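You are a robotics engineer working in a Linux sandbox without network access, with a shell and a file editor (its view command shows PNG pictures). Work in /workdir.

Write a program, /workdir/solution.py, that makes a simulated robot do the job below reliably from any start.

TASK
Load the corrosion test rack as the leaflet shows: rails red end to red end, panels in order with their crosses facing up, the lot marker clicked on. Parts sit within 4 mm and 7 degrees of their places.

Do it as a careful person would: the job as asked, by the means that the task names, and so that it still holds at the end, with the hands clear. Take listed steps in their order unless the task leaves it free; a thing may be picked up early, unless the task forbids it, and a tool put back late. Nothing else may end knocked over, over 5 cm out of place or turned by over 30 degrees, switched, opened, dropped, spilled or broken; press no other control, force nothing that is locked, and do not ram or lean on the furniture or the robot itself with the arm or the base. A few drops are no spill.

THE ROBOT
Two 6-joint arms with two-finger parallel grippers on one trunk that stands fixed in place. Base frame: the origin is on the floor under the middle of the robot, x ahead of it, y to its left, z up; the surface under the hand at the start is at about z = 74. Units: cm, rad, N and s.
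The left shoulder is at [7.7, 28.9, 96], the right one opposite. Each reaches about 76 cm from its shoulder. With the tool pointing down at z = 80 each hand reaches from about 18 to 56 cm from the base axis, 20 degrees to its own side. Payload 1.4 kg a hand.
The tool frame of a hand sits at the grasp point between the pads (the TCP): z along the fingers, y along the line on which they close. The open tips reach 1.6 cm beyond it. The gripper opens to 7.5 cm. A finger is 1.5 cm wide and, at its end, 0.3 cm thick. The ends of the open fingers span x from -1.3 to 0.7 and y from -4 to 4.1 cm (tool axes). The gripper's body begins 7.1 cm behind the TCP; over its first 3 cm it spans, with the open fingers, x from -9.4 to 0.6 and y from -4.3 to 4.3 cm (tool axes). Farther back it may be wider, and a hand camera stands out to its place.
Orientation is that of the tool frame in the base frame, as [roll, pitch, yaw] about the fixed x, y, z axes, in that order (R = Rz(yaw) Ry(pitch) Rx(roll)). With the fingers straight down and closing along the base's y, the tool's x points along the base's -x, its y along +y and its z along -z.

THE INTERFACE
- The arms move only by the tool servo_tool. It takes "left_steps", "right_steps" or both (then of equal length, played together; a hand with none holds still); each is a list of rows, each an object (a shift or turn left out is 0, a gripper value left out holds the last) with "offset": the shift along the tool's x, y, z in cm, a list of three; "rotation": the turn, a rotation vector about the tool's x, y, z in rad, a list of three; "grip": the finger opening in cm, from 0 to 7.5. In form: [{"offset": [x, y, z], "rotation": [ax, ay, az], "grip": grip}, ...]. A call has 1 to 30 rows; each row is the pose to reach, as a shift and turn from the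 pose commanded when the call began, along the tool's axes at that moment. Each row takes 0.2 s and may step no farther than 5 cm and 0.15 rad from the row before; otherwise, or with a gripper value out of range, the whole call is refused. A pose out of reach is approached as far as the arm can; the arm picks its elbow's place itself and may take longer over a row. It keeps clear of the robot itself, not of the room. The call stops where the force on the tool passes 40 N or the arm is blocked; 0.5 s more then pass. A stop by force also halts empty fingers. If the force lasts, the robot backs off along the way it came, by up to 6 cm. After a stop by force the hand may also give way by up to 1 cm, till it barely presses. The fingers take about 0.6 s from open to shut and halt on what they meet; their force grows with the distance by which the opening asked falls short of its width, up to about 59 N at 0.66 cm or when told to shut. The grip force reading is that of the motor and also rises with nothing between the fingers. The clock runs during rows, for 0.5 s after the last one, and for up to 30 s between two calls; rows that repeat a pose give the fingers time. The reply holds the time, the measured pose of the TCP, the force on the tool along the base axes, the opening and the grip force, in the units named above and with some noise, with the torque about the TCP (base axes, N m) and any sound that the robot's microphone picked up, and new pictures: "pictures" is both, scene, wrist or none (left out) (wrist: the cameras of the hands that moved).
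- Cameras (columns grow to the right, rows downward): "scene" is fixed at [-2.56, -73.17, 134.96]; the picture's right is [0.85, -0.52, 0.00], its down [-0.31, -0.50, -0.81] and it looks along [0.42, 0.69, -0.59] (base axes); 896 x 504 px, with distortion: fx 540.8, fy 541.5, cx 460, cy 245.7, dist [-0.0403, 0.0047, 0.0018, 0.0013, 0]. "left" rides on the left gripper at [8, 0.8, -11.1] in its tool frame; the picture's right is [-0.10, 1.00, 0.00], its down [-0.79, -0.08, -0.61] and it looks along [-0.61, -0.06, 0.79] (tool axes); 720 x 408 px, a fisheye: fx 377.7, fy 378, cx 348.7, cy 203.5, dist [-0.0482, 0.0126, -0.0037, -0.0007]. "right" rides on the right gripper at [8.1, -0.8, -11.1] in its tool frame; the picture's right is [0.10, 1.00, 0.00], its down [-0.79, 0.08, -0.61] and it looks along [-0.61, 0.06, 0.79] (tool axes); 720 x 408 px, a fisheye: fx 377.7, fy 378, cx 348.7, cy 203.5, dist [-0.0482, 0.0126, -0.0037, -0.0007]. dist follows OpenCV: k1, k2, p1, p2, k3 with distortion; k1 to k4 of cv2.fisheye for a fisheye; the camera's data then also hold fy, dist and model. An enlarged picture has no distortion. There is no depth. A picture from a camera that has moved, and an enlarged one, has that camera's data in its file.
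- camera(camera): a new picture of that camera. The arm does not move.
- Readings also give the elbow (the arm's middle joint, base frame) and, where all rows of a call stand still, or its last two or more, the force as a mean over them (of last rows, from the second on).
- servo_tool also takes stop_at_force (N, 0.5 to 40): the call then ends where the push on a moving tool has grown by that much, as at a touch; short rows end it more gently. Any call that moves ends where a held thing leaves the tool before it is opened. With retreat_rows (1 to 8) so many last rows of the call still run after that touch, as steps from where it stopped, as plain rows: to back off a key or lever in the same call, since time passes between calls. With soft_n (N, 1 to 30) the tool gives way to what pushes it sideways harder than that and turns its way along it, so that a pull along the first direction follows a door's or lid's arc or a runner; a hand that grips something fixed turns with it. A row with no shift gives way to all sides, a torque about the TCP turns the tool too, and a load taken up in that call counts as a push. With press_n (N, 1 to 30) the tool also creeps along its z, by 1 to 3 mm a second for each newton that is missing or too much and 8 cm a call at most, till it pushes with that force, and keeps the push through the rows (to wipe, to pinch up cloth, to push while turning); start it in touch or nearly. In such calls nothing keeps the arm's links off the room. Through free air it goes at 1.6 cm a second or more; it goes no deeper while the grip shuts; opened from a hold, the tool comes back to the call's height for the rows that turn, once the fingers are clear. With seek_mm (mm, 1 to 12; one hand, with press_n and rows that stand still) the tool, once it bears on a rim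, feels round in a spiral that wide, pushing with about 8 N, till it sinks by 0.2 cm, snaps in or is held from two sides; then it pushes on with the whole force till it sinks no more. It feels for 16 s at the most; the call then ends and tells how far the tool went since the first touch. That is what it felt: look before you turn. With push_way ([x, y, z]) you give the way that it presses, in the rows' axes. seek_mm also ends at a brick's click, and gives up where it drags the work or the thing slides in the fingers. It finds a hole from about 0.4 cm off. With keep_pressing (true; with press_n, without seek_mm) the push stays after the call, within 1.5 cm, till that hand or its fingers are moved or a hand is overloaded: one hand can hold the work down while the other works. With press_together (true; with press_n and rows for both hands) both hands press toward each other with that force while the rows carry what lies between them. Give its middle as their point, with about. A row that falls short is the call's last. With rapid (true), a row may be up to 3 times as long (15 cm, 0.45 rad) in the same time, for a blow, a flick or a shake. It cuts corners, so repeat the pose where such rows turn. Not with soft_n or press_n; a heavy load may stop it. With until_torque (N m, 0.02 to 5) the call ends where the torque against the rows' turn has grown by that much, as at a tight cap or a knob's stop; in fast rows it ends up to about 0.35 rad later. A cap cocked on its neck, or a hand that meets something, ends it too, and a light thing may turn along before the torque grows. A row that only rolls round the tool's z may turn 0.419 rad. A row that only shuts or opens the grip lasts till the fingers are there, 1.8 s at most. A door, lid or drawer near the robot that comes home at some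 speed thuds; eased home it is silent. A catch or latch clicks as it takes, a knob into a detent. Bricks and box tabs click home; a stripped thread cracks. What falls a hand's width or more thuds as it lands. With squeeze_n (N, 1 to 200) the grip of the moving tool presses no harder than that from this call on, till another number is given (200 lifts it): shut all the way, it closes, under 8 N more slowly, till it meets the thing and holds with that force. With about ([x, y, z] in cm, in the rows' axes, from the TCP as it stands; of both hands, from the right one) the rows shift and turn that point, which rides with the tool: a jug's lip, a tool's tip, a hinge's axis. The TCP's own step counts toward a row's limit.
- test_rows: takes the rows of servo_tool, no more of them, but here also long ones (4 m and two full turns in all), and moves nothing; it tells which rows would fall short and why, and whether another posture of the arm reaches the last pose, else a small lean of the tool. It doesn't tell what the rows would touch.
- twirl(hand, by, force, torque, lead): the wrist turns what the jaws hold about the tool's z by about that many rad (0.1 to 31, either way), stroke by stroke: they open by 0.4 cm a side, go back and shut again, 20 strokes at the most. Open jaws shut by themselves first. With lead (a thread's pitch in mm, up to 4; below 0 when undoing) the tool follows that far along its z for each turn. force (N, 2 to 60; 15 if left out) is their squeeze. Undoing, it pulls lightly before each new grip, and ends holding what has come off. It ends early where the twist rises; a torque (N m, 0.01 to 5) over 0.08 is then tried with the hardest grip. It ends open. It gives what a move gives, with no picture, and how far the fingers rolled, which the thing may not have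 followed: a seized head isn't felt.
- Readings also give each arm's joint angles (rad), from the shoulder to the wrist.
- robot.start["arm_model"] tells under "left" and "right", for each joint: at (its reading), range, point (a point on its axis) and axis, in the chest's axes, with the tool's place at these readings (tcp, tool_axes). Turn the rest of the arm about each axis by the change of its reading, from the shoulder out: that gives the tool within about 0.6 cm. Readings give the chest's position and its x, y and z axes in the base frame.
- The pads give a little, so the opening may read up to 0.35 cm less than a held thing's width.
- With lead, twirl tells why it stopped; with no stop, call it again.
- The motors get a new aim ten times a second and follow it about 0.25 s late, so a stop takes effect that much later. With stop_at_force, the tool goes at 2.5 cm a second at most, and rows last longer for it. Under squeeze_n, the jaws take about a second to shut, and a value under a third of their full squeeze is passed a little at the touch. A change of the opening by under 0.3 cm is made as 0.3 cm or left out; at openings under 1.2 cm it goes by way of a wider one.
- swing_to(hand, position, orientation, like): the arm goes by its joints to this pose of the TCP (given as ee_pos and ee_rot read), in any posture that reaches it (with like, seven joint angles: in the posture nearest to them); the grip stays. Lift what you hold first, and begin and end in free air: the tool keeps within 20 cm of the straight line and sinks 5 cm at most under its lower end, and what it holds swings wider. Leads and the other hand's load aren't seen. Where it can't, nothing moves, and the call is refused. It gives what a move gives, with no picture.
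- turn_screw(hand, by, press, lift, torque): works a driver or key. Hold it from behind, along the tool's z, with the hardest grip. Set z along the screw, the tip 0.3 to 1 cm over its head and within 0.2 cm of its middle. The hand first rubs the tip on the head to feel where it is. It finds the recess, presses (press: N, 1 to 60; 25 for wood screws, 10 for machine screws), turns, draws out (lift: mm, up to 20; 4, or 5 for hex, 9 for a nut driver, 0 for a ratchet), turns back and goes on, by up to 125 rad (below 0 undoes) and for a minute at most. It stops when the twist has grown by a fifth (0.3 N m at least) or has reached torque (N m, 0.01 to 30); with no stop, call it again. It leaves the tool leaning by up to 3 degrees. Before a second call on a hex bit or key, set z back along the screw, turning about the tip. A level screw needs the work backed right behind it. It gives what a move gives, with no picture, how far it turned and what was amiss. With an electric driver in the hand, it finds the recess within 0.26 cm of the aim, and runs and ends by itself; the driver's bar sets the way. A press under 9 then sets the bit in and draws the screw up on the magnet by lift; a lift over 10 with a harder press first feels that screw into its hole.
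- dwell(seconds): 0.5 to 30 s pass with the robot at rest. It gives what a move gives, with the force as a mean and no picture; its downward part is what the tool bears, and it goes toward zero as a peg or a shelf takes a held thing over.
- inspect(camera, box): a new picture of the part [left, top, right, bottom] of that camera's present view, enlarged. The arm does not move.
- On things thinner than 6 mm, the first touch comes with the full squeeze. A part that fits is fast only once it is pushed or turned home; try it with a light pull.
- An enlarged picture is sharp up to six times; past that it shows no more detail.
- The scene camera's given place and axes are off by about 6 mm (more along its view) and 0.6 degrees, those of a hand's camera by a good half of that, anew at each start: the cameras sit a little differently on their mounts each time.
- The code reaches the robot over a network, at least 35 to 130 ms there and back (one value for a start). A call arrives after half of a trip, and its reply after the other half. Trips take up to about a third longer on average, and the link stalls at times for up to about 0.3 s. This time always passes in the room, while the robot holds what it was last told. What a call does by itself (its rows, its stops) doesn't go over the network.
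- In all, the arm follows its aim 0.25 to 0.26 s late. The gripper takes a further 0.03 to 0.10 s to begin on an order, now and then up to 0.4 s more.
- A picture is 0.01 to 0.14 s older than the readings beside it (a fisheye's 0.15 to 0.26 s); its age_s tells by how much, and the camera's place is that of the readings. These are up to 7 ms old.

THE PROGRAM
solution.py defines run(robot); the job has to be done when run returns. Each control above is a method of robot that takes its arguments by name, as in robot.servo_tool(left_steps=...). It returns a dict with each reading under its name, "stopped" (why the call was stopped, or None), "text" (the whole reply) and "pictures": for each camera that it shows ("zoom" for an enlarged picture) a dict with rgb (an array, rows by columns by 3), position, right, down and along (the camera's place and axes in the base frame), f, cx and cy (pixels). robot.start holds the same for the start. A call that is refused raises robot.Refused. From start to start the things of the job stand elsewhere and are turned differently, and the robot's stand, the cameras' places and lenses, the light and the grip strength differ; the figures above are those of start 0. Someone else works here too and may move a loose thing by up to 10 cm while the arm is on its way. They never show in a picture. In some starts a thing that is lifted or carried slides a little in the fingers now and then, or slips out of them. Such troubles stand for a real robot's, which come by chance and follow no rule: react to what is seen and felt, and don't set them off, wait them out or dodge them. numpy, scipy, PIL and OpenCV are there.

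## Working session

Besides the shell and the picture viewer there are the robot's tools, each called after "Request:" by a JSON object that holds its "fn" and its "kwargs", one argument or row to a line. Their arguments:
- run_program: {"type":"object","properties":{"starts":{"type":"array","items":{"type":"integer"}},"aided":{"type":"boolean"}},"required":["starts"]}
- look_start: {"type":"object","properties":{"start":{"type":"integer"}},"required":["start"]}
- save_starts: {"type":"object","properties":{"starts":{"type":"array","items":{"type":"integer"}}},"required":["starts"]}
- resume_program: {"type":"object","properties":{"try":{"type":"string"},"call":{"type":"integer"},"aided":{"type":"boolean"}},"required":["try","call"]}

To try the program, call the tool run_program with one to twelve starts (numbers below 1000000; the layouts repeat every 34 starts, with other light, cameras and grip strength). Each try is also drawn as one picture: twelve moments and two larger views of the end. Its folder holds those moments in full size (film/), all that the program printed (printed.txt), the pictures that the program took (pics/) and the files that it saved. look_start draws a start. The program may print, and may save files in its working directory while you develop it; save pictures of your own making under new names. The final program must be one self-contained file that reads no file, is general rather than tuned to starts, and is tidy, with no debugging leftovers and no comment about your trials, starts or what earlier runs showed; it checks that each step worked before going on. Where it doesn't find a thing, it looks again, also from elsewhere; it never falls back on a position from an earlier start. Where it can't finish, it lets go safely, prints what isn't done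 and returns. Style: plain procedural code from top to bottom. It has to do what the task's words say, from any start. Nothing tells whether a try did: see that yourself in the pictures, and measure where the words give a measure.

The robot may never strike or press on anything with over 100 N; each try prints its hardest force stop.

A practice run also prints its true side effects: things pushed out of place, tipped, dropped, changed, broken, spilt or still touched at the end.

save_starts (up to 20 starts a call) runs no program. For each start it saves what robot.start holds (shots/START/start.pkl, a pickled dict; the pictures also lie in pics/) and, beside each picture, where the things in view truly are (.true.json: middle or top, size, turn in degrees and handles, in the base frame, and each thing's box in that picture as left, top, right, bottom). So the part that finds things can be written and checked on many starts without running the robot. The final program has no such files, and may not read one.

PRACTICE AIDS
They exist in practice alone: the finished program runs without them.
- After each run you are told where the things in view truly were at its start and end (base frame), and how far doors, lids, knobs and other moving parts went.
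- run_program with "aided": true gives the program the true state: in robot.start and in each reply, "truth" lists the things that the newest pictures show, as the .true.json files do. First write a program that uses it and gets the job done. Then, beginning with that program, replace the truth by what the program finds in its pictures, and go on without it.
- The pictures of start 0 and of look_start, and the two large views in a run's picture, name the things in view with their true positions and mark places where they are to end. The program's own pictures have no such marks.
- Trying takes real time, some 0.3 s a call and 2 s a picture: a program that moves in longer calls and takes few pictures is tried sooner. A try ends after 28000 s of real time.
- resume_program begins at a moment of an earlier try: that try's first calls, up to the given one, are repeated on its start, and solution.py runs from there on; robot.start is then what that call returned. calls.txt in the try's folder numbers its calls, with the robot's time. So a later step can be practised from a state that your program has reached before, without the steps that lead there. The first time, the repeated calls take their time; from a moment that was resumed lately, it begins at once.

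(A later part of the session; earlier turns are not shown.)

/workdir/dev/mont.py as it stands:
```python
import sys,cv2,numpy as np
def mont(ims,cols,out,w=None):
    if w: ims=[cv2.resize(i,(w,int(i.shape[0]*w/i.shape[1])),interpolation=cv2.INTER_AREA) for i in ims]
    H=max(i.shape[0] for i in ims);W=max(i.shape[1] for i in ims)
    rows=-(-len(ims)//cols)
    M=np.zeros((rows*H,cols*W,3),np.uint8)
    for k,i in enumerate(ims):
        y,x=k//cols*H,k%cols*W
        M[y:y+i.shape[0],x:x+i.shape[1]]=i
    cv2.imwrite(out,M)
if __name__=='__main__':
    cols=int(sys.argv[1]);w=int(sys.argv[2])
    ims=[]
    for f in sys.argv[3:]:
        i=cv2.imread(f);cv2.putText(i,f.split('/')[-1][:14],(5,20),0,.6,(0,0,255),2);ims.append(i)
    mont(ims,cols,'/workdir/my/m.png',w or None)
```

View /workdir/my/m.png

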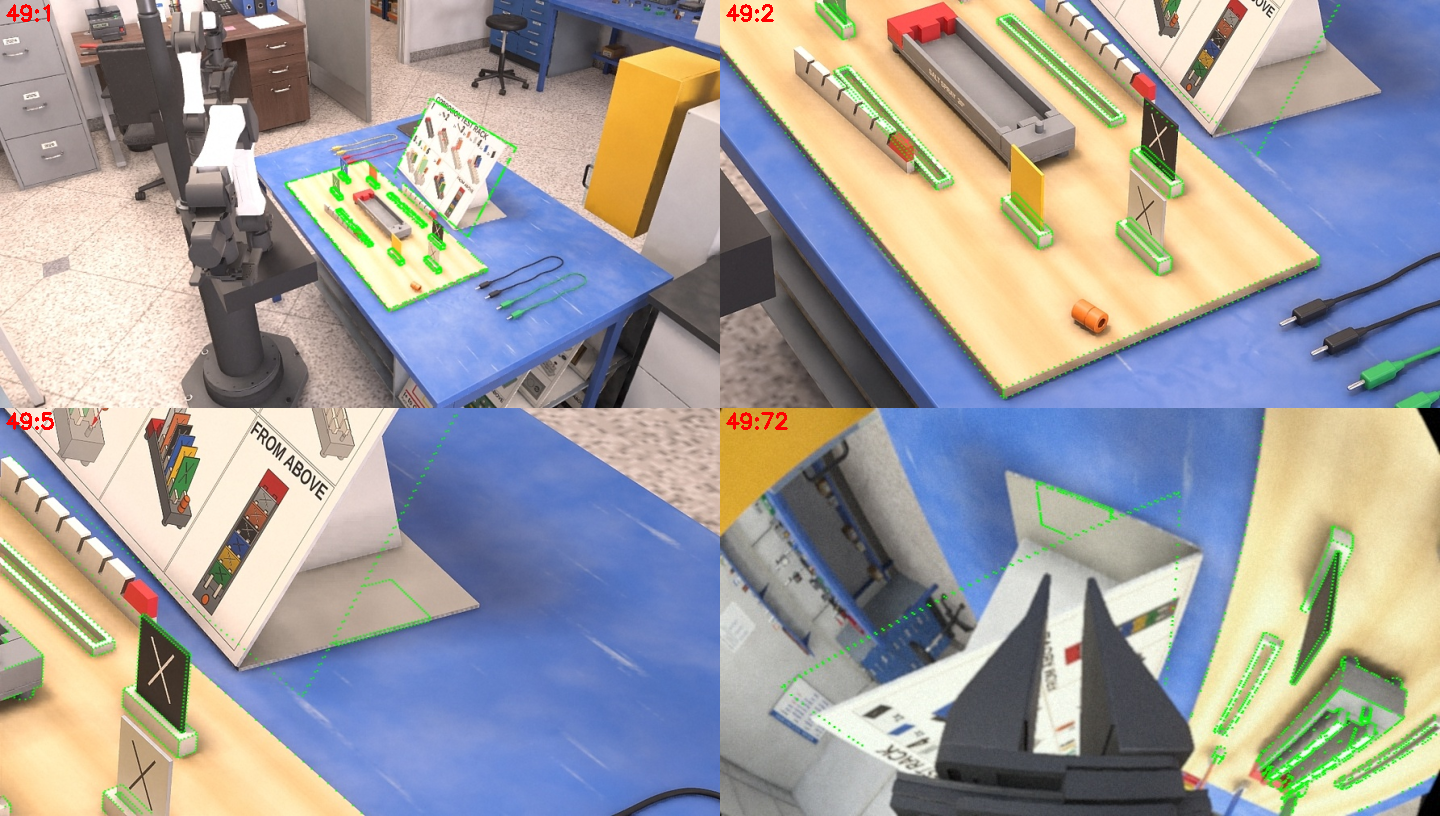

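```bash
cd /workdir && grep -n -v '  servo\|grip\|marks' runs/033_start49/log.txt | cut -c1-150 | sed -n '64,150p' | grep -v 'snap\|zoom\|locate'; grep -n 'zinc' runs/033_start49/log.txt | grep 'match' | tail -8 | cut -c1-150
```

```text
113:  18.0 THING yellow [ 40.89 -41.65  78.95] [0.   0.   0.46] True [ 0. -3.  0. -3.]
114:  18.0 THING green [40.58 -3.65 78.95] [  -0.     -0.   -179.55] True [ 6.    0.   -2.59  0.  ]
115:  18.0 THING base [ 46.71 -23.35  77.3 ] [  0.09  -0.11 -89.57] False 0.0
116:  18.0 THING marker [ 38.95 -54.87  76.1 ] [-80.46  61.31  80.46] True [ 2. -1.]
117:  18.0 THING zinc [ 75.68 -36.68  74.15] [ 5.12 89.9  -5.12] False [ 0. -2.  0. -2.]
124:  51.8 search ['first rail', 'second rail'] [ 44.91 -44.61  78.2 ]
128:  57.4    guess first rail [ 60.83 -22.61  76.88] [-0. -0.  1.] edges 0.79 colours 0.59
129:  57.4    guess first rail [ 60.71 -22.73  76.99] [-0.  0.  1.] edges 0.78 colours 0.57
130:  57.4    guess first rail [ 65.02 -22.36  75.8 ] [ 0. -0.  1.] edges 0.28 colours 0.86
131:  57.4    guess first rail [ 64.55 -19.76  74.4 ] [0. 1. 0.] edges 0.41 colours 0.52
132:  57.4    guess first rail [ 63.02 -19.66  74.39] [-0. -1. -0.] edges 0.37 colours 0.52
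133:  57.4    guess first rail [ 63.84 -19.27  74.41] [ 0. -1. -0.] edges 0.37 colours 0.52
134:  57.4    guess first rail [ 61.92 -20.44  75.62] [ 0.  1. -0.] edges 0.46 colours 0.51
135:  57.4    guess first rail [ 61.47 -21.42  75.59] [ 0. -1.  0.] edges 0.41 colours 0.46
136:  57.4    guess second rail [ 60.83 -22.61  76.88] [-0. -0.  1.] edges 0.79 colours 0.59
137:  57.4    guess second rail [ 60.71 -22.73  76.99] [-0.  0.  1.] edges 0.78 colours 0.57
138:  57.4    guess second rail [ 64.88 -22.61  75.8 ] [ 0. -0.  1.] edges 0.3 colours 0.89
139:  57.4    guess second rail [ 64.55 -19.47  74.41] [0. 1. 0.] edges 0.39 colours 0.53
140:  57.4    guess second rail [ 64.42 -18.2   74.39] [ 0. -1.  0.] edges 0.37 colours 0.6
141:  57.4    guess second rail [ 63.96 -19.26  74.42] [ 0. -1.  0.] edges 0.38 colours 0.55
142:  57.4    guess second rail [ 61.99 -20.59  75.61] [ 0.  1. -0.] edges 0.44 colours 0.53
143:  57.4    guess second rail [ 61.46 -21.4   75.59] [ 0. -1.  0.] edges 0.41 colours 0.46
144:  57.4 search ['first rail', 'second rail'] [ 44.91 -44.61  78.2 ]
148:  71.3    guess first rail [ 60.71 -22.73  76.99] [-0.  0.  1.] edges 0.79 colours 0.57
149:  71.3    guess first rail [ 61.87 -21.36  75.81] [0. 0. 1.] edges 0.53 colours 0.56
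150:  71.3    guess first rail [ 61.81 -21.37  75.82] [0. 0. 1.] edges 0.54 colours 0.57
151:  71.3    guess first rail [ 63.62 -19.42  74.4 ] [0. 1. 0.] edges 0.42 colours 0.52
152:  71.3    guess first rail [ 65.45 -24.04  75.79] [0. 0. 1.] edges 0.21 colours 0.84
153:  71.3    guess first rail [ 62.34 -18.19  74.39] [ 0. -1. -0.] edges 0.3 colours 0.53
154:  71.3    guess first rail [ 61.46 -21.4   75.59] [ 0. -1.  0.] edges 0.4 colours 0.46
155:  71.3    guess first rail [ 61.93 -20.7   75.62] [ 0.  1. -0.] edges 0.45 colours 0.53
156:  71.3    guess second rail [ 34.56 -19.71  77.  ] [-0. -0.  1.] edges 0.8 colours 0.34
157:  71.3    guess second rail [55.33 22.77 75.81] [-0. -0.  1.] edges 0.29 colours 0.22
158:  71.3    guess second rail [ 34.55 -19.72  77.01] [-0. -0.  1.] edges 0.8 colours 0.34
159:  71.3    guess second rail [48.19  6.1  77.01] [ 0. -0.  1.] edges 0.4 colours 0.18
160:  71.3    guess second rail [58.44 25.77 74.4 ] [-0.  1. -0.] edges 0.27 colours 0.33
161:  71.3    guess second rail [ 35.64 -17.18  74.64] [-0.08 -0.97 -0.23] edges 0.6 colours 0.32
162:  71.3    guess second rail [ 35.54 -17.31  75.59] [-0.  1.  0.] edges 0.45 colours 0.23
163:  71.3    guess second rail [62.63 22.22 74.4 ] [-0. -1. -0.] edges 0.46 colours 0.28
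164:  71.3 search ['second rail'] [ 44.91 -44.61  78.2 ]
168:  83.3    guess second rail [ 34.58 -19.68  76.98] [-0.  0.  1.] edges 0.78 colours 0.43
169:  83.3    guess second rail [ 34.58 -19.67  76.98] [-0.  0.  1.] edges 0.77 colours 0.43
170:  83.3    guess second rail [55.32 22.76 75.81] [-0. -0.  1.] edges 0.29 colours 0.2
171:  83.3    guess second rail [48.18  6.1  77.01] [ 0. -0.  1.] edges 0.4 colours 0.18
172:  83.3    guess second rail [58.41 25.62 74.4 ] [ 0.  1. -0.] edges 0.27 colours 0.36
173:  83.3    guess second rail [62.32 22.38 74.4 ] [ 0. -1. -0.] edges 0.43 colours 0.27
174:  83.3    guess second rail [ 35.57 -17.46  75.6 ] [-0.  1. -0.] edges 0.38 colours 0.31
175:  83.3    guess second rail [49.71  9.1  75.6 ] [-0. -1.  0.] edges 0.42 colours 0.21
178:  83.3 search ['second rail'] [44.56 -0.61 78.2 ]
182:  92.2    guess second rail [ 34.59 -19.65  76.98] [-0.  0.  1.] edges 0.74 colours 0.35
183:  92.2    guess second rail [ 34.59 -19.66  76.98] [-0.  0.  1.] edges 0.75 colours 0.35
184:  92.2    guess second rail [ 35.42 -17.41  75.61] [ 0.  1. -0.] edges 0.38 colours 0.31
187:  92.2 search ['second rail'] [ 44.73 -22.61  78.2 ]
191: 100.4    guess second rail [ 34.58 -19.67  76.99] [-0.  0.  1.] edges 0.8 colours 0.51
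192: 100.4    guess second rail [ 35.58 -17.35  75.6 ] [-0.  1.  0.] edges 0.36 colours 0.38
193: 100.4    guess second rail [62.73 24.18 74.4 ] [ 0.  1. -0.] edges 0.4 colours 0.34
194: 100.4    guess second rail [58.19 21.65 75.82] [-0.  0.  1.] edges 0.21 colours 0.3
195: 100.4    guess second rail [ 34.97 -18.28  75.6 ] [-0. -1. -0.] edges 0.41 colours 0.41
196: 100.4    guess second rail [57.26 22.74 74.4 ] [ 0.  1. -0.] edges 0.3 colours 0.26
197: 100.4    guess second rail [56.   24.19 73.3 ] [-0.22 -0.97  0.05] edges 0.42 colours 0.21
198: 100.4    guess second rail [59.12 25.02 74.36] [-0.35  0.92  0.16] edges 0.47 colours 0.06
201: 100.4 search ['second rail'] [ 31.02 -57.73  78.2 ]
205: 111.0    guess second rail [ 34.62 -19.66  77.01] [0. 0. 1.] edges 0.74 colours 0.41
206: 111.0    guess second rail [55.33 22.76 75.81] [-0. -0.  1.] edges 0.29 colours 0.2
207: 111.0    guess second rail [48.19  6.09 77.01] [ 0. -0.  1.] edges 0.4 colours 0.18
726: 503.7   match zinc edges 0.52 0.54 81.0 colours 1.0 93 [-0.    0.02  0.   -0.    0.   -0.22]
733: 507.5   match zinc edges 0.23 0.27 110.0 colours 0.83 139 [-0.06 -0.27 -0.02  0.03 -0.    0.24]
737: 507.5   match zinc edges 0.59 0.59 89.0 colours 0.98 109 [ 0.   -0.03 -0.    0.   -0.    0.2 ]
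747: 526.9   match zinc edges 0.52 0.53 86.0 colours 1.0 99 [-0.   -0.03 -0.   -0.    0.01 -0.24]
754: 529.2   match zinc edges 0.42 0.27 109.0 colours 0.98 133 [-0.02  0.02 -0.   -0.    0.   -0.03]
758: 529.2   match zinc edges 0.37 0.51 87.0 colours 0.52 86 [-0.99  0.17 -0.05 -0.01  0.3   0.71]
768: 548.3   match zinc edges 0.28 0.33 94.0 colours 0.78 119 [-0.03 -0.22 -0.01  0.03  0.   -0.18]
774: 550.6   match zinc edges 0.33 0.37 88.0 colours 0.77 109 [-0.01 -0.18 -0.01  0.02  0.   -0.09]
```

```bash
cd /workdir && ls shots | sort -n | tr '\n' ' '; echo; cat dev/t9.py; cat dev/ld.py; cat src/20_shapes.py
```

```text
0 1 2 3 4 5 6 7 8 9 10 11 12 13 14 15 16 17 18 19 20 21 22 23 24 25 26 27 28 29 30 31 32 33 55 
exec(open('/workdir/dev/lib.py').read())
LOGS=[]
def log(*a,**k): LOGS.append(' '.join(str(round(float(x),2)) if isinstance(x,(float,np.floating)) else str(x) for x in a))
for s in map(int,sys.argv[2:]):
    t0=time.time();LOGS.clear();st=pickle.load(open(f'shots/{s}/start.pkl','rb'));setup(st);W=load_truth(s)
    V=[make_view(c,st['pictures'][c],given_pose(st['pictures'][c])) for c in('scene','left','right')]
    if not spot_board(V):print(s,'NO BOARD',LOGS);continue
    out=[LOGS[0].split(']')[0][6:]];S=W['board']['pose']@inv(THINGS['board']['pose']);out.append('b%.1f'%apart(W['board']['pose'],THINGS['board']['pose'])[0])
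    V=[v for v in V if align_camera(v,doubt_of(.8,.04 if v['fisheye'] else .012))>.5];out.append('v%d'%len(V))
    spot_leaflet(V);out.append('leaf'+LOGS[-1].split()[1]+('/%.1f'%apart(S@THINGS['leaflet']['pose'],W['leaflet']['pose'])[0] if any('leaflet' in t['name'] for t in truth_list(s)) else ''))
    spot_in_holders(V)
    for n in('base',)+RAILS+('marker',):spot(n,V)
    for n in('base',)+RAILS+PANELS+('marker',):
        if n not in THINGS:out.append('MISSING-'+n);continue
        t=THINGS[n];read_marks(V,t);P=S@t['pose'];c=lambda p:apply(p,[t['shape']['points'].mean(0)])[0]
        Q=min((W[m]['pose'] for m in(RAILS if n in RAILS else [n])),key=lambda q:norm(c(q)-c(P)))
        d=norm(c(P)-c(Q));a=np.degrees(apart(P,Q)[1] if n!='marker' else np.arccos(P[:3,2]@Q[:3,2]))
        if d>.3 or (a>3 and n!='marker' and t.get('sure',True)):out.append('%s:%.1f/%.0f%s'%(n,d,a,'' if t.get('sure',True) else '?'))
    print(s,*out,'%.0fs'%(time.time()-t0),flush=True)
    if sys.argv[1]=='v':print(*LOGS,sep='\n');mont([draw(v) for v in V],2,'my/m.png')
exec(open('/workdir/dev/lib.py').read())
def load_snap(run,n):
    d=pickle.load(open(glob.glob(f'/workdir/runs/{run}*/s{n:03d}.pkl')[0],'rb'))
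    ARMS.clear();ARMS.update(d['arms']);THINGS.clear();STATE['setbacks']=0
    for k,t in d['things'].items():THINGS[k]=dict(t,shape=shape(t['kind']))
    v=d['view'];v['rgb']=cv2.imdecode(d['png'],1);v.update(smooth=cv2.GaussianBlur(v['rgb'].astype(np.float32),(0,0),.7),maps={},robot=robot_bodies())
    return v


# ---------------------------------------------------------------- shapes
# A shape is a list of convex solids, each with its paint. Base and rail have their red end at -x,
# a panel has its cross at +x, and the marker has its hole at -z.

LEAN, SAG = np.radians(20), np.radians(2.3)  # of a slot, and of a panel that rests in it beyond that
SLOTS = -7.381 + 2.897 * np.arange(6)  # along a rail, at its top
SLOT_FLOOR, RACK_FLOOR, RACK_TOP, PEG_X = 1.34, 1.55, 3.4, 11.4
PANEL_HOLDERS = ((3, -27), (10, 19), (10, -19), (3, 27), (-4, -19), (-4, 19))  # on the board
RAIL_HOLDERS = (-7.5, 11.5)
FINGER = ((1.46, -0.67, 0.54, 0.0, 0.29), (-1.24, -2.93, 0.65, 0.06, 0.74), (-5.5, -7.24, 0.6, 0.45, 2.5))


def block(x0, x1, y0, y1, z0, z1):
    return [(x, y, z) for x in (x0, x1) for y in (y0, y1) for z in (z0, z1)]


def lathe(x, y, rings, sides=16):
    return [(x + r * np.cos(a), y + r * np.sin(a), z) for r, z in rings for a in np.arange(sides) * 2 * np.pi / sides]


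def holder_solids(x, y, outer, inner, height):
    walls = [block(x + s * inner[0], x + s * outer[0], y - outer[1], y + outer[1], 0, height) for s in (-1, 1)]
    walls += [block(x - inner[0], x + inner[0], y + s * inner[1], y + s * outer[1], 0, height) for s in (-1, 1)]
    return [(wall, 'white') for wall in walls]


def board_solids():
    solids = [(block(-16, 16, -35, 35, TABLE_Z - BOARD_Z, 0), 'wood')]
    for x, y in PANEL_HOLDERS:
        solids += holder_solids(x, y, (0.703, 3.103), (0.178, 2.56), 1.42)
    for x in RAIL_HOLDERS:
        solids += holder_solids(x, 0, (0.882, 10.48), (0.469, 10.07), 0.72)
    return solids


def base_solids():
    low, top, edge = RACK_FLOOR, RACK_TOP, RACK_TOP - 0.15
    teeth = [[(t * y, z) for t in (-1, 1) for y, z in ((1.063, low), (1.063, edge), (0.92, top))]]
    teeth += [[(t * y, z) for y, z in ((3.275, low), (3.275, top), (2.08, top), (1.937, edge), (1.937, low))]
              for t in (-1, 1)]
    solids = [(block(-12.467, 12.467, -3.275, 3.275, 0.95, low), 'grey'),
              (lathe(PEG_X, 0, ((0.4, top), (0.4, 4.3), (0.3, 4.4))), 'grey')]
    for s, paint in ((-1, 'red'), (1, 'grey')):
        solids.append((block(s * 10.067, s * 12.467, -3.275, 3.275, low, top), paint))
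        solids += [([(s * x, y, z) for x in (9.186, 10.067) for y, z in tooth], paint) for tooth in teeth]
        solids.append((block(-9.186, 9.186, s * 2.778, s * 3.275, low, top), 'grey'))
        solids += [(lathe(s * 11.43, y, ((0.77, 0), (0.77, 0.95)), 12), 'grey') for y in (-2.42, 2.42)]
    return solids


def rail_solids():
    def wall(slot, side):
        return [(slot + (3 - z) * np.tan(LEAN) + side * half, z) for half, z in ((0.2, SLOT_FLOOR), (0.2, 2.84), (0.33, 3))]

    starts = [[(-10, SLOT_FLOOR), (-10, 3)]] + [wall(slot, 1) for slot in SLOTS]
    ends = [wall(slot, -1) for slot in SLOTS] + [[(10, SLOT_FLOOR), (10, 3)]]
    teeth = [[(x, y, z) for x, z in start + end for y in (-0.4, 0.4)] for start, end in zip(starts, ends)]
    return [(teeth[0], 'red')] + [(solid, 'white') for solid in teeth[1:] + [block(-10, 10, -0.4, 0.4, 0, SLOT_FLOOR)]]


def finger_solids(opening):
    solids = []
    for s in (-1, 1):
        cuts = [block(x0, x1, s * (opening / 2 + y0), s * (opening / 2 + y1), z, z)[::2] for z, x0, x1, y0, y1 in FINGER]
        solids += [(cuts[0] + cuts[1], 'dark'), (cuts[1] + cuts[2], 'dark')]
    return solids


def palm_solids(opening):
    roots = [block(-9.4, 0.9, s * (opening / 2 - 0.1), s * (opening / 2 + 2.7), -7.2, -5.4) for s in (-1, 1)]
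    return [(solid, 'dark') for solid in roots + [block(-9.4, 0.6, -5, 5, -10, -6.7)]]


SOLIDS = {
    'board': board_solids,
    'base': base_solids,
    'rail': rail_solids,
    'fingers': finger_solids,
    'palm': palm_solids,
    'panel': lambda: [(block(-0.15, 0.15, -2.5, 2.5, 0, 7.5), 'coat')],
    'marker': lambda: [(lathe(0, 0, ((0.84, -1.3), (0.9, -1.24), (0.9, 1.24), (0.84, 1.3)), 24), 'orange')],
    'leaflet': lambda: [([(x + d, y, z) for x, z in ((0, 0), (14.6, 26.5)) for d in (0, 0.2) for y in (-21, 21)], 'paper')],
    'chest': lambda: [(block(-7.7, 17, -43.5, 43.5, 80, 86), 'dark'), (lathe(-5, 0, ((3, 86), (3, 170)), 8), 'dark')],
    'link': lambda length, radius: [(lathe(0, 0, ((radius, -radius), (radius, length + radius)), 8), 'dark')],
}


def shape(kind, *sizes):
    """The solids of a kind of thing as sets of planes, and points along their edges."""
    def make():
        solids, points, ways = [], [], []
        for corners, paint in SOLIDS[kind](*sizes):
            corners = np.array(corners, float)
            hull = ConvexHull(corners)
            same = np.abs(hull.equations[:, None] - hull.equations).max(-1) < 1e-3
            planes = hull.equations[~np.tril(same, -1).any(1)]
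            middle = corners.mean(0)
            solids.append(dict(planes=planes, paint=paint, middle=middle, radius=norm(corners - middle, axis=1).max()))
            corners = corners[hull.vertices]
            on = (np.abs(corners @ planes[:, :3].T + planes[:, 3]) < 2e-3).astype(int)
            for a, b in corners[np.argwhere(np.triu(on @ on.T >= 2, 1))]:
                length = norm(b - a)
                count = max(1, int(length / (0.22 * max(1, np.sqrt(length / 5)))))
                points += [a + (b - a) * (k + 0.5) / count for k in range(count)]
                ways += [(b - a) / length] * count
        return dict(solids=solids, points=np.array(points), ways=np.array(ways))
    return cached(('shape', kind) + sizes, make)


def seat_pose(name, side=1):
    """Where a part belongs, in the frame of the base."""
    if name in RAILS:
        return frame((0, 1.5 * side, RACK_FLOOR))
    if name in PANELS:
        foot = SLOT_FLOOR + 0.05
        return frame((SLOTS[PANELS.index(name)] + (3 - foot) * np.tan(LEAN), 0, RACK_FLOOR + foot), -LEAN * Y)
    return frame((PEG_X, 0, RACK_TOP + 1.3))
```

```bash
cd /workdir && cat src/50_vision.py; grep -h '^ *[0-9.]* leaflet' runs/02[5-9]*/log.txt runs/03*/log.txt | awk '{print $3}' | sort -n | tr '\n' ' '
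```

```text
# ---------------------------------------------------------------- fitting the model to pictures

def given_pose(picture):
    left, _, right = np.linalg.svd(np.array([picture['right'], picture['down'], picture['along']]).T)
    pose = frame(picture['position'])
    pose[:3, :3] = left @ right
    return pose


def robot_bodies():
    """The robot as it hides things from a camera."""
    bodies = [dict(name='robot', shape=shape('chest'), pose=np.eye(4), camera='')]
    for hand in HANDS:
        tool, opening = tool_pose(hand), ARMS[hand]['opening']
        bodies.append(dict(name=hand + ' fingers', shape=shape('fingers', round(opening, 2)), pose=tool, camera=hand))
        bodies.append(dict(name='robot', shape=shape('palm', round(opening, 1)), pose=tool, camera=hand))
        joints = [arm_axis(hand) - 10 * Z, *forward(hand, solve(hand, tool)[0])[1][:4], apply(tool, [(-TOOL_OFFSET, 0, -12)])[0]]
        for a, b, length, radius in zip(joints, joints[1:], (10, 26, 25, 7, 5), (5, 5, 4.5, 4.5, 3.5)):
            way = unit(b - a)
            pose = from_axes(unit(np.cross(way, (1, 2, 3))), way, a)
            bodies.append(dict(name='robot', shape=shape('link', length, radius), pose=pose, camera=hand))
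    return bodies


def make_view(camera, picture, pose):
    rgb = np.ascontiguousarray(picture['rgb'])
    zoomed = not picture.get('model')
    return dict(camera=camera, rgb=rgb, smooth=cv2.GaussianBlur(rgb.astype(np.float32), (0, 0), 0.7), size=np.array(rgb.shape[1::-1]),
                focal=np.array([picture['f'], picture.get('fy', picture['f'])]),
                centre=np.array([picture['cx'], picture['cy']]) - 0.5 * zoomed,
                dist=np.zeros(5) if zoomed else np.array(picture['dist'], float),
                fisheye=picture.get('model') == 'fisheye', pose=pose, given=given_pose(picture), robot=robot_bodies(), maps={}, located=False)


def project(view, points):
    """The pixels of points; those that the lens cannot show land far outside the picture."""
    x, y, z = np.moveaxis((points - view['pose'][:3, 3]) @ view['pose'][:3, :3], -1, 0)
    k, radius = view['dist'], np.maximum(np.hypot(x, y), 1e-9)
    angle = np.arctan2(radius, z)
    if view['fisheye']:
        scale = angle * np.polyval([*k[::-1], 1], angle ** 2) / radius
        x, y = x * scale, y * scale
    else:
        x, y = x / np.maximum(z, 1e-3), y / np.maximum(z, 1e-3)
        r2 = x * x + y * y
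        scale = np.polyval([k[4], k[1], k[0], 1], r2)
        x, y = x * scale + 2 * k[2] * x * y + k[3] * (r2 + 2 * x * x), y * scale + k[2] * (r2 + 2 * y * y) + 2 * k[3] * x * y
    pixels = np.stack([x, y], -1) * view['focal'] + view['centre']
    pixels[angle > (0.9 if k.any() and not view['fisheye'] else 1.3)] = -1e4
    return pixels


def rays_of(view, pixels):
    flat = (np.asarray(pixels, float) - view['centre']) / view['focal']
    undistort = cv2.fisheye.undistortPoints if view['fisheye'] else cv2.undistortPoints
    flat = undistort(flat.reshape(-1, 1, 2), np.eye(3), view['dist'])[:, 0]
    return unit(np.column_stack([flat, np.ones(len(flat))])) @ view['pose'][:3, :3].T


def inside(view, pixels, rim=3):
    return ((pixels > rim) & (pixels < view['size'] - 1 - rim)).all(-1)


def sample(image, pixels):
    columns = np.clip(np.rint(pixels[..., 0]), 0, image.shape[1] - 1).astype(int)
    return image[np.clip(np.rint(pixels[..., 1]), 0, image.shape[0] - 1).astype(int), columns]


def cast(origin, rays, bodies):
    """For each ray the first hit: its depth, the normal and paint there, and the number of the body."""
    depth, normal = np.full(len(rays), 1e9), np.zeros((len(rays), 3))
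    paint, owner = np.full(len(rays), '', 'U6'), np.full(len(rays), -1)
    for number, body in enumerate(bodies):
        turn = body['pose'][:3, :3]
        start, ways = (origin - body['pose'][:3, 3]) @ turn, rays @ turn
        for solid in body['shape']['solids']:
            middle, planes = solid['middle'] - start, solid['planes']
            along = ways @ middle
            near = np.nonzero((middle @ middle - along * along < solid['radius'] ** 2) & (along > -solid['radius']))[0]
            if len(near):
                slope = ways[near] @ planes[:, :3].T
                cross = -(planes[:, 3] + planes[:, :3] @ start) / np.where(np.abs(slope) < 1e-9, 1e-9, slope)
                entry = np.where(slope <= -1e-9, cross, -1e9)
                face, entry = entry.argmax(1), entry.max(1)
                hit = (entry < np.where(slope > -1e-9, cross, 1e9).min(1)) & (entry > 0) & (entry < depth[near])
                near = near[hit]
                depth[near], normal[near], paint[near], owner[near] = entry[hit], planes[face[hit], :3] @ turn.T, solid['paint'], number
    return depth, normal, paint, owner


def scene_of(view, movers=()):
    """All bodies in a view, beginning with the movers."""
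    names = [body['name'] for body in movers]
    return list(movers) + [body for body in list(THINGS.values()) + view['robot'] if body['name'] not in names]


def visible_edges(view, movers):
    """Points on the movers' edges that show in a view, the edges' normals in the picture, and their owners."""
    origin, bodies, focal = view['pose'][:3, 3], scene_of(view, movers), view['focal'][0]
    points = np.vstack([apply(body['pose'], body['shape']['points']) for body in movers])
    ways = np.vstack([body['shape']['ways'] @ body['pose'][:3, :3].T for body in movers])
    owners = np.concatenate([np.full(len(body['shape']['points']), k) for k, body in enumerate(movers)])
    rays, depth = unit(points - origin), norm(points - origin, axis=1)
    aside = np.cross(rays, ways)
    keep = np.nonzero(inside(view, project(view, points)) & (norm(aside, axis=1) > 0.15))[0]
    if len(keep) > 2500:
        keep = keep[RANDOM.uniform(size=len(keep)) < np.maximum(focal / depth[keep] / 15, 2500 / len(keep))]
    keep = keep[cast(origin, rays[keep], bodies)[0] > depth[keep] - 0.03]
    a, b = (cast(origin, unit(rays[keep] + s * unit(aside[keep]) / focal), bodies) for s in (1.5, -1.5))
    differs = (a[2] != b[2]) | ((a[1] * b[1]).sum(1) < 0.85) | (np.abs(a[0] - b[0]) > 0.5 + depth[keep] * 15 / focal)
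    keep = keep[differs & (np.minimum(a[0], b[0]) > depth[keep] * (1 - 8 / focal) - 0.1)]
    along = unit(project(view, points[keep] + 0.01 * ways[keep]) - project(view, points[keep]))
    return points[keep], along[:, ::-1] * [-1, 1], owners[keep]


def edge_map(view, blur):
    """How near each pixel is to an edge, for twelve directions of the edge's normal."""
    if blur not in view['maps']:
        light = np.log(cv2.GaussianBlur(view['smooth'], (0, 0), max(0.5, blur / 4)) + 40)
        gx, gy = cv2.Sobel(light, cv2.CV_32F, 1, 0) / 8, cv2.Sobel(light, cv2.CV_32F, 0, 1) / 8
        xx, xy, yy = (np.einsum('ijk,ijk->ij', a, b) for a, b in ((gx, gx), (gx, gy), (gy, gy)))
        shrink, layers = max(1, int(blur // 2)), []
        if shrink > 2:
            xx, xy, yy = (cv2.resize(a, None, fx=0.5, fy=0.5, interpolation=cv2.INTER_AREA) for a in (xx, xy, yy))
        for angle in np.arange(12) * np.pi / 12:
            across = (xx + yy) / 2 + (xx - yy) * float(np.cos(2 * angle) / 2) + xy * float(np.sin(2 * angle))
            edge = np.maximum(np.sqrt(np.abs(across)) - 2.5 * np.sqrt(np.abs(xx + yy - across)), 0) ** 2
            edge = cv2.resize(edge / (edge + 0.0004), (view['size'] // shrink).tolist(), interpolation=cv2.INTER_AREA)
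            layers.append(cv2.convertScaleAbs(cv2.GaussianBlur(edge, (0, 0), blur / shrink), alpha=255))
        view['maps'][blur] = np.array(layers)
    return view['maps'][blur]


def edge_score(view, blur, pixels, normals):
    layers = edge_map(view, blur)
    limit = np.array(layers.shape[:0:-1], np.float32)
    cells = np.clip((pixels + 0.5) * (limit / view['size']).astype(np.float32), 0, limit - 1).astype(np.int16)
    return layers[np.rint(np.arctan2(normals[..., 1], normals[..., 0]) * 12 / np.pi).astype(int) % 12, cells[..., 1], cells[..., 0]]


def edge_peaks(view, pixels, normals, reach):
    """Along each normal: where the picture's edges lie, and how clear they are."""
    steps, profile = np.arange(-reach - 2, reach + 3), 0
    for aside in range(-2, 3):
        spots = ((pixels + aside * normals[:, ::-1] * [-1, 1])[:, None] + steps[:, None] * normals[:, None]).astype(np.float32)
        profile = profile + cv2.remap(view['smooth'], spots, None, cv2.INTER_LINEAR, borderMode=cv2.BORDER_REPLICATE) / 5
    slope = norm(profile[:, 2:] - profile[:, :-2], axis=2)
    before, here, after = slope[:, :-2], slope[:, 1:-1], slope[:, 2:]
    contrast, peak = (here / (profile[:, 2:-2].mean(2) + 40)) ** 2, (here > before) & (here >= after)
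    places = steps[2:-2] + peak * 0.5 * (before - after) / np.minimum(before - 2 * here + after, -1e-6)
    return places, peak * contrast / (contrast + 0.0036)


def washed_out(view, pixels):
    """Which pixels lie where the picture is too bright to show anything."""
    if 'white' not in view['maps']:
        view['maps']['white'] = cv2.erode(view['smooth'].min(-1), np.ones((3, 3))) > 243
    return sample(view['maps']['white'], pixels)


def pixel_motion(view, points, pivot):
    """The pixels of points, and how they move with a shift and a turn about the pivot."""
    pixels = project(view, points)
    by_shift = np.stack([(project(view, points + 1e-3 * axis) - pixels) / 1e-3 for axis in (X, Y, Z)], -1)
    return pixels, np.concatenate([by_shift, np.cross((points - pivot)[:, None], by_shift)], -1)


def about(pivot, change):
    return moved(frame(pivot), change) @ frame(-pivot)


def coarse_search(view, points, normals, pivot, doubt):
    """The likeliest change within the doubt, from random tries on ever sharper edge maps."""
    some = RANDOM.permutation(len(points))[:400]
    pixels, motion = (values.astype(np.float32) for values in pixel_motion(view, points[some], pivot))
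    across = np.einsum('ni,nij->nj', normals[some], motion)
    spread = np.sqrt(np.einsum('ni,ij,nj->n', across, doubt, across).mean())
    tries = RANDOM.multivariate_normal(np.zeros(6), doubt, int(np.clip(250 * spread, 500, 5000)))
    tries[0] = 0
    for blur in (12, 8, 5, 3, 2):
        if blur < max(0.8 * spread, 2.5):
            scores = in_parts(lambda part: edge_score(view, blur, pixels + np.tensordot(part, motion, (1, 2)), normals[some]).mean(1),
                              tries.astype(np.float32))
            best = tries[np.argsort(-scores * (1 - 0.004 * np.einsum('ni,ij,nj->n', tries, inv(doubt), tries)))[:40]]
            near = inv(across.T @ across / len(some) / (0.35 * blur) ** 2 + 4 * inv(doubt))
            tries = np.vstack([best, np.repeat(best, 40, 0) + RANDOM.multivariate_normal(np.zeros(6), (near + near.T) / 2, 1600)])
    return tries[0]


def settle(seen, count, pivot, doubt, change):
    """Draws a change to the nearest edges. Gives it with the edges found for each of the movers, and the doubt that is left."""
    for width in (3, 2, 1.4, 1):
        terms = []
        for view, points, normals, owners in seen:
            pixels, motion = pixel_motion(view, apply(about(pivot, change), points), pivot + change[:3])
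            reach = width * (1 if view['dist'].any() else np.sqrt(width))
            terms.append((np.einsum('ni,nij->nj', normals, motion), *edge_peaks(view, pixels, normals, int(3 * reach + 1)), reach, owners))
        step = np.zeros(6)
        for _ in range(4):
            normal, found = 15 * inv(doubt), np.zeros(count)
            pull = -normal @ change
            for across, places, clarity, reach, owners in terms:
                match = clarity * np.exp(-0.5 * ((places - (across @ step)[:, None]) / reach) ** 2)
                total = match.sum(1)
                normal = normal + across.T * (total / (total + 0.2)) @ across
                pull = pull + across.T @ ((match * places).sum(1) / (total + 0.2))
                found += np.bincount(owners, match.max(1), count)
            step = np.linalg.solve(normal, pull)
        change = change + step
    return change, found, 15 * inv(normal)


def fit(views, movers, pivot, doubt):
    """The motion that lays the movers' edges on those in the views.

    Also gives, for each mover, the share of its edges that were found and how many points showed,
    and the doubt (a covariance of shift and turn about the pivot) that is left."""
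    seen = [(view, *visible_edges(view, movers)) for view in views]
    seen = [entry for entry in seen if len(entry[1]) > 5]
    if not seen:
        return np.eye(4), np.zeros(len(movers)), np.zeros(len(movers)), doubt
    leads = sorted({0, int(np.argmax([len(entry[1]) for entry in seen]))})
    results = [settle(seen, len(movers), pivot, doubt, coarse_search(*seen[lead][:3], pivot, doubt)) for lead in leads]
    change, found, left = max(results, key=lambda result: result[1].sum())
    motion = about(pivot, change)
    counts = sum(np.bincount(owners, 1 - 0.8 * washed_out(view, project(view, apply(motion, points))), len(movers))
                 for view, points, _, owners in seen)
    return motion, np.minimum(found / np.maximum(counts, 1), 1), counts, left


def doubt_of(shifts, turns, axes=np.eye(4)):
    """A covariance of shift and turn, from deviations along the axes of a pose."""
    turn = np.kron(np.eye(2), axes[:3, :3])
    return turn @ np.diag(np.concatenate([shifts * np.ones(3), turns * np.ones(3)]) ** 2) @ turn.T
0.47 0.56 0.57 0.57 0.58 0.59 0.62 0.64 0.65 0.65 0.66 0.67 0.67 0.68 0.68 0.68 0.7 0.7 0.71 0.72 0.72 0.72 0.72 0.73 0.74 0.75 0.77 0.77 0.77 0.78 0.78 0.81 
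```

Request:
{"fn": "save_starts", "kwargs": {
  "starts": [49,1000,1001,1002,1003,1004,1005,1006,1007,1008,1009,1010,1011,1012,1013,1014,1015,1016,1017,1018]
}}

```text
shots/49: start.pkl, pics/000_scene.true.json, pics/000_right.true.json, pics/000_left.true.json
shots/1000: start.pkl, pics/000_scene.true.json, pics/000_right.true.json, pics/000_left.true.json
shots/1001: start.pkl, pics/000_scene.true.json, pics/000_right.true.json, pics/000_left.true.json
shots/1002: start.pkl, pics/000_scene.true.json, pics/000_right.true.json, pics/000_left.true.json
shots/1003: start.pkl, pics/000_scene.true.json, pics/000_right.true.json, pics/000_left.true.json
shots/1004: start.pkl, pics/000_scene.true.json, pics/000_right.true.json, pics/000_left.true.json
shots/1005: start.pkl, pics/000_scene.true.json, pics/000_right.true.json, pics/000_left.true.json
shots/1006: start.pkl, pics/000_scene.true.json, pics/000_right.true.json, pics/000_left.true.json
shots/1007: start.pkl, pics/000_scene.true.json, pics/000_right.true.json, pics/000_left.true.json
shots/1008: start.pkl, pics/000_scene.true.json, pics/000_right.true.json, pics/000_left.true.json
shots/1009: start.pkl, pics/000_scene.true.json, pics/000_right.true.json, pics/000_left.true.json
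shots/1010: start.pkl, pics/000_scene.true.json, pics/000_right.true.json, pics/000_left.true.json
shots/1011: start.pkl, pics/000_scene.true.json, pics/000_right.true.json, pics/000_left.true.json
shots/1012: start.pkl, pics/000_scene.true.json, pics/000_right.true.json, pics/000_left.true.json
shots/1013: start.pkl, pics/000_scene.true.json, pics/000_right.true.json, pics/000_left.true.json
shots/1014: start.pkl, pics/000_scene.true.json, pics/000_right.true.json, pics/000_left.true.json
shots/1015: start.pkl, pics/000_scene.true.json, pics/000_right.true.json, pics/000_left.true.json
shots/1016: start.pkl, pics/000_scene.true.json, pics/000_right.true.json, pics/000_left.true.json
shots/1017: start.pkl, pics/000_scene.true.json, pics/000_right.true.json, pics/000_left.true.json
shots/1018: start.pkl, pics/000_scene.true.json, pics/000_right.true.json, pics/000_left.true.json
```

```bash
cd /workdir && cat dev/lib.py; ls dev; grep -n 'def obstacles' -A22 src/30_arm.py; grep -n 'def boxes_of' -A22 src/30_arm.py; df -h . | tail -1
```

```text
import glob,json,pickle,sys,time,re
sys.path.insert(0,'/workdir/dev')
from mont import mont
for f in sorted(glob.glob('/workdir/src/*.py')): exec(compile(open(f).read(),f,'exec'))
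np.set_printoptions(precision=2,suppress=True,linewidth=170)
def truth_list(s):
    T={}
    for c in ['scene','right','left']:
        for t in json.load(open(f'/workdir/shots/{s}/pics/000_{c}.true.json'))['things']: T[(t['name'],tuple(t['centre']))]=t
    return list(T.values())
def truth_things(L):
    W={};rails=list(RAILS)
    def P(t,dz,extra=np.eye(4)): return frame(t['centre'],np.radians(t['yaw'])*Z)@extra@frame((0,0,-dz))
    for t in L:
        n=t['name']
        if 'rack base' in n: W['base']=('base',P(t,2.2,frame(turn=-np.radians(t['tilt'])*X)))
        elif 'rail' in n: W[rails.pop(0)]=('rail',P(t,1.5,frame(turn=np.radians(t['tilt'])*X)))
        elif 'test panel' in n: W[n.split()[0]]=('panel',P(t,3.7))
        elif 'marker' in n: W['marker']=('marker',P(t,0,frame(turn=-np.radians(t['tilt'])*X)@frame(turn=Z*np.pi/2)))
        elif 'leaflet' in n: W['leaflet']=('leaflet',frame((*t['centre'][:2],74),np.radians(t['yaw']+90)*Z)@frame((-9.65,0,0)))
    if all(p in W for p in PANELS):
        A=np.array([complex(*h) for h in PANEL_HOLDERS]);B=np.array([complex(*W[p][1][:2,3]) for p in PANELS])
        r=((B-B.mean())*np.conj(A-A.mean())).sum();r/=abs(r);c=B.mean()-r*A.mean()
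        W['board']=('board',frame((c.real,c.imag,BOARD_Z),np.angle(r)*Z))
        if 'leaflet' not in W: W['leaflet']=('leaflet',W['board'][1]@frame((21,0,-1.2)))
    return {n:dict(kind=k,pose=p,hand=None) for n,(k,p) in W.items()}
def log(*a,**k): pass
STATE['last seen']=[]
def setup(st):
    ARMS.clear();THINGS.clear()
    for h in HANDS: ARMS[h]=dict(normal=np.eye(22),sum=np.zeros(22),model=np.zeros(22),fix=np.eye(4),rest=np.zeros(6))
    note(st)
def load_truth(s):
    W=truth_things(truth_list(s))
    for t in W.values():t['shape']=shape(t['kind'])
    return W
def draw(v,movers=None,col=(0,255,0),scale=1):
    im=cv2.resize(v['rgb'][:,:,::-1],None,fx=scale,fy=scale,interpolation=cv2.INTER_CUBIC);p=visible_edges(v,movers or list(THINGS.values()))[0]
    for u in (project(v,p)+.5)*scale-.5: cv2.circle(im,(int(u[0]*16+.5),int(u[1]*16+.5)),14,col,-1,cv2.LINE_AA,4)
    return im
def loadpic(f):
    p=json.load(open(f[:-4]+'.json'));p['rgb']=cv2.imread(f)[:,:,::-1].copy();return p
a1.py
a2.py
acc.py
bundle.py
cal1.py
cal2.py
cal3.py
cal4.py
cal5.py
cal6.py
cal7.py
dbg.py
drop.py
e1.py
e2.py
e3.py
ed.py
eng0.py
explib.py
explib2.py
geom.py
kin.py
ld.py
lib.py
mock0.py
mont.py
o1.py
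p1.py
p10.py
p11.py
p12.py
p13.py
p14.py
p15.py
p16.py
p17.py
p18.py
p19.py
p2.py
p20.py
p21.py
p22.py
p23.py
p3.py
p4.py
p5.py
p6.py
p7.py
p8.py
p9.py
route2.py
rs.py
slab.py
src_p20
t1.py
t10.py
t11.py
t12.py
t13.py
t14.py
t15.py
t16.py
t17.py
t18.py
t19.py
t2.py
t20.py
t21.py
t22.py
t3.py
t30.py
t31.py
t32.py
t33.py
t34.py
t4.py
t5.py
t6.py
t7.py
t8.py
t9.py
x1.py
x2.py
x20.py
x21.py
x22.py
x23.py
x24.py
x25.py
x26.py
x27.py
x28.py
x29.py
x3.py
x30.py
119:def obstacles(skip=()):
120-    boxes = [(frame((0, 0, TABLE_Z - 50)), np.array([200, 200, 50])),
121-             (frame((4.6, 0, 83)), np.array([12.8, 44, 3.6])), (frame((-5, 0, 130)), np.array([4, 4, 45]))]
122-    for name, thing in THINGS.items():
123-        if name not in skip and not thing['hand']:
124-            boxes += boxes_of(thing['kind'], thing['pose'])
125-    return boxes + STATE['last seen']
126-
127-
128-def box_gaps(centres, radii, boxes, far=4.0):
129-    """For each set of balls, the gap to the nearest box, up to a limit."""
130-    gaps = np.full(centres.shape[:-2], far)
131-    low, high = centres.reshape(-1, 3).min(0) - far - radii.max(), centres.reshape(-1, 3).max(0) + far + radii.max()
132-    for pose, half in boxes:
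133-        reach = np.abs(pose[:3, :3]) @ half
134-        if (pose[:3, 3] + reach > low).all() and (pose[:3, 3] - reach < high).all():
135-            pose = pose.astype(np.float32)
136-            out = np.abs((centres - pose[:3, 3]) @ pose[:3, :3]) - half.astype(np.float32)
137-            inside = np.minimum(np.maximum(np.maximum(out[..., 0], out[..., 1]), out[..., 2]), 0)
138-            np.maximum(out, 0, out=out)
139-            gaps = np.minimum(gaps, (np.sqrt(np.einsum('...i,...i', out, out)) + inside - radii).min(-1))
140-    return gaps
141-
111:def boxes_of(kind, pose):
112-    """Boxes that cover a thing, each as a pose and half sizes."""
113-    if kind == 'leaflet':
114-        return [(pose @ frame(turn=0.504 * Y) @ frame((5, 0, 15)), np.array([5.2, 21.5, 15.8]))]
115-    spans = np.array(BOXES[kind], float).reshape(-1, 3, 2)
116-    return [(pose @ frame(span.mean(1)), np.ptp(span, axis=1) / 2) for span in spans]
117-
118-
119-def obstacles(skip=()):
120-    boxes = [(frame((0, 0, TABLE_Z - 50)), np.array([200, 200, 50])),
121-             (frame((4.6, 0, 83)), np.array([12.8, 44, 3.6])), (frame((-5, 0, 130)), np.array([4, 4, 45]))]
122-    for name, thing in THINGS.items():
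123-        if name not in skip and not thing['hand']:
124-            boxes += boxes_of(thing['kind'], thing['pose'])
125-    return boxes + STATE['last seen']
126-
127-
128-def box_gaps(centres, radii, boxes, far=4.0):
129-    """For each set of balls, the gap to the nearest box, up to a limit."""
130-    gaps = np.full(centres.shape[:-2], far)
131-    low, high = centres.reshape(-1, 3).min(0) - far - radii.max(), centres.reshape(-1, 3).max(0) + far + radii.max()
132-    for pose, half in boxes:
133-        reach = np.abs(pose[:3, :3]) @ half
/dev/vda        252G   16G   66G  19% /
```

Request:
{"fn": "save_starts", "kwargs": {
  "starts": [1019,1020,1021,1022,1023,1024,1025,1026,1027,1028,1029,1030,1031,1032,1033,1034,1035,1036,1037,1038]
}}

```text
shots/1019: start.pkl, pics/000_scene.true.json, pics/000_right.true.json, pics/000_left.true.json
shots/1020: start.pkl, pics/000_scene.true.json, pics/000_right.true.json, pics/000_left.true.json
shots/1021: start.pkl, pics/000_scene.true.json, pics/000_right.true.json, pics/000_left.true.json
shots/1022: start.pkl, pics/000_scene.true.json, pics/000_right.true.json, pics/000_left.true.json
shots/1023: start.pkl, pics/000_scene.true.json, pics/000_right.true.json, pics/000_left.true.json
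shots/1024: start.pkl, pics/000_scene.true.json, pics/000_right.true.json, pics/000_left.true.json
shots/1025: start.pkl, pics/000_scene.true.json, pics/000_right.true.json, pics/000_left.true.json
shots/1026: start.pkl, pics/000_scene.true.json, pics/000_right.true.json, pics/000_left.true.json
shots/1027: start.pkl, pics/000_scene.true.json, pics/000_right.true.json, pics/000_left.true.json
shots/1028: start.pkl, pics/000_scene.true.json, pics/000_right.true.json, pics/000_left.true.json
shots/1029: start.pkl, pics/000_scene.true.json, pics/000_right.true.json, pics/000_left.true.json
shots/1030: start.pkl, pics/000_scene.true.json, pics/000_right.true.json, pics/000_left.true.json
shots/1031: start.pkl, pics/000_scene.true.json, pics/000_right.true.json, pics/000_left.true.json
shots/1032: start.pkl, pics/000_scene.true.json, pics/000_right.true.json, pics/000_left.true.json
shots/1033: start.pkl, pics/000_scene.true.json, pics/000_right.true.json, pics/000_left.true.json
shots/1034: start.pkl, pics/000_scene.true.json, pics/000_right.true.json, pics/000_left.true.json
shots/1035: start.pkl, pics/000_scene.true.json, pics/000_right.true.json, pics/000_left.true.json
shots/1036: start.pkl, pics/000_scene.true.json, pics/000_right.true.json, pics/000_left.true.json
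shots/1037: start.pkl, pics/000_scene.true.json, pics/000_right.true.json, pics/000_left.true.json
shots/1038: start.pkl, pics/000_scene.true.json, pics/000_right.true.json, pics/000_left.true.json
```

Request:
{"fn": "save_starts", "kwargs": {
  "starts": [1039,1040,1041,1042,1043,1044,1045,1046,1047,1048,1049,1050,1051,1052,1053,1054,1055,1056,1057,1058]
}}

```text
shots/1039: start.pkl, pics/000_scene.true.json, pics/000_right.true.json, pics/000_left.true.json
shots/1040: start.pkl, pics/000_scene.true.json, pics/000_right.true.json, pics/000_left.true.json
shots/1041: start.pkl, pics/000_scene.true.json, pics/000_right.true.json, pics/000_left.true.json
shots/1042: start.pkl, pics/000_scene.true.json, pics/000_right.true.json, pics/000_left.true.json
shots/1043: start.pkl, pics/000_scene.true.json, pics/000_right.true.json, pics/000_left.true.json
shots/1044: start.pkl, pics/000_scene.true.json, pics/000_right.true.json, pics/000_left.true.json
shots/1045: start.pkl, pics/000_scene.true.json, pics/000_right.true.json, pics/000_left.true.json
shots/1046: start.pkl, pics/000_scene.true.json, pics/000_right.true.json, pics/000_left.true.json
shots/1047: start.pkl, pics/000_scene.true.json, pics/000_right.true.json, pics/000_left.true.json
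shots/1048: start.pkl, pics/000_scene.true.json, pics/000_right.true.json, pics/000_left.true.json
shots/1049: start.pkl, pics/000_scene.true.json, pics/000_right.true.json, pics/000_left.true.json
shots/1050: start.pkl, pics/000_scene.true.json, pics/000_right.true.json, pics/000_left.true.json
shots/1051: start.pkl, pics/000_scene.true.json, pics/000_right.true.json, pics/000_left.true.json
shots/1052: start.pkl, pics/000_scene.true.json, pics/000_right.true.json, pics/000_left.true.json
shots/1053: start.pkl, pics/000_scene.true.json, pics/000_right.true.json, pics/000_left.true.json
shots/1054: start.pkl, pics/000_scene.true.json, pics/000_right.true.json, pics/000_left.true.json
shots/1055: start.pkl, pics/000_scene.true.json, pics/000_right.true.json, pics/000_left.true.json
shots/1056: start.pkl, pics/000_scene.true.json, pics/000_right.true.json, pics/000_left.true.json
shots/1057: start.pkl, pics/000_scene.true.json, pics/000_right.true.json, pics/000_left.true.json
shots/1058: start.pkl, pics/000_scene.true.json, pics/000_right.true.json, pics/000_left.true.json
```

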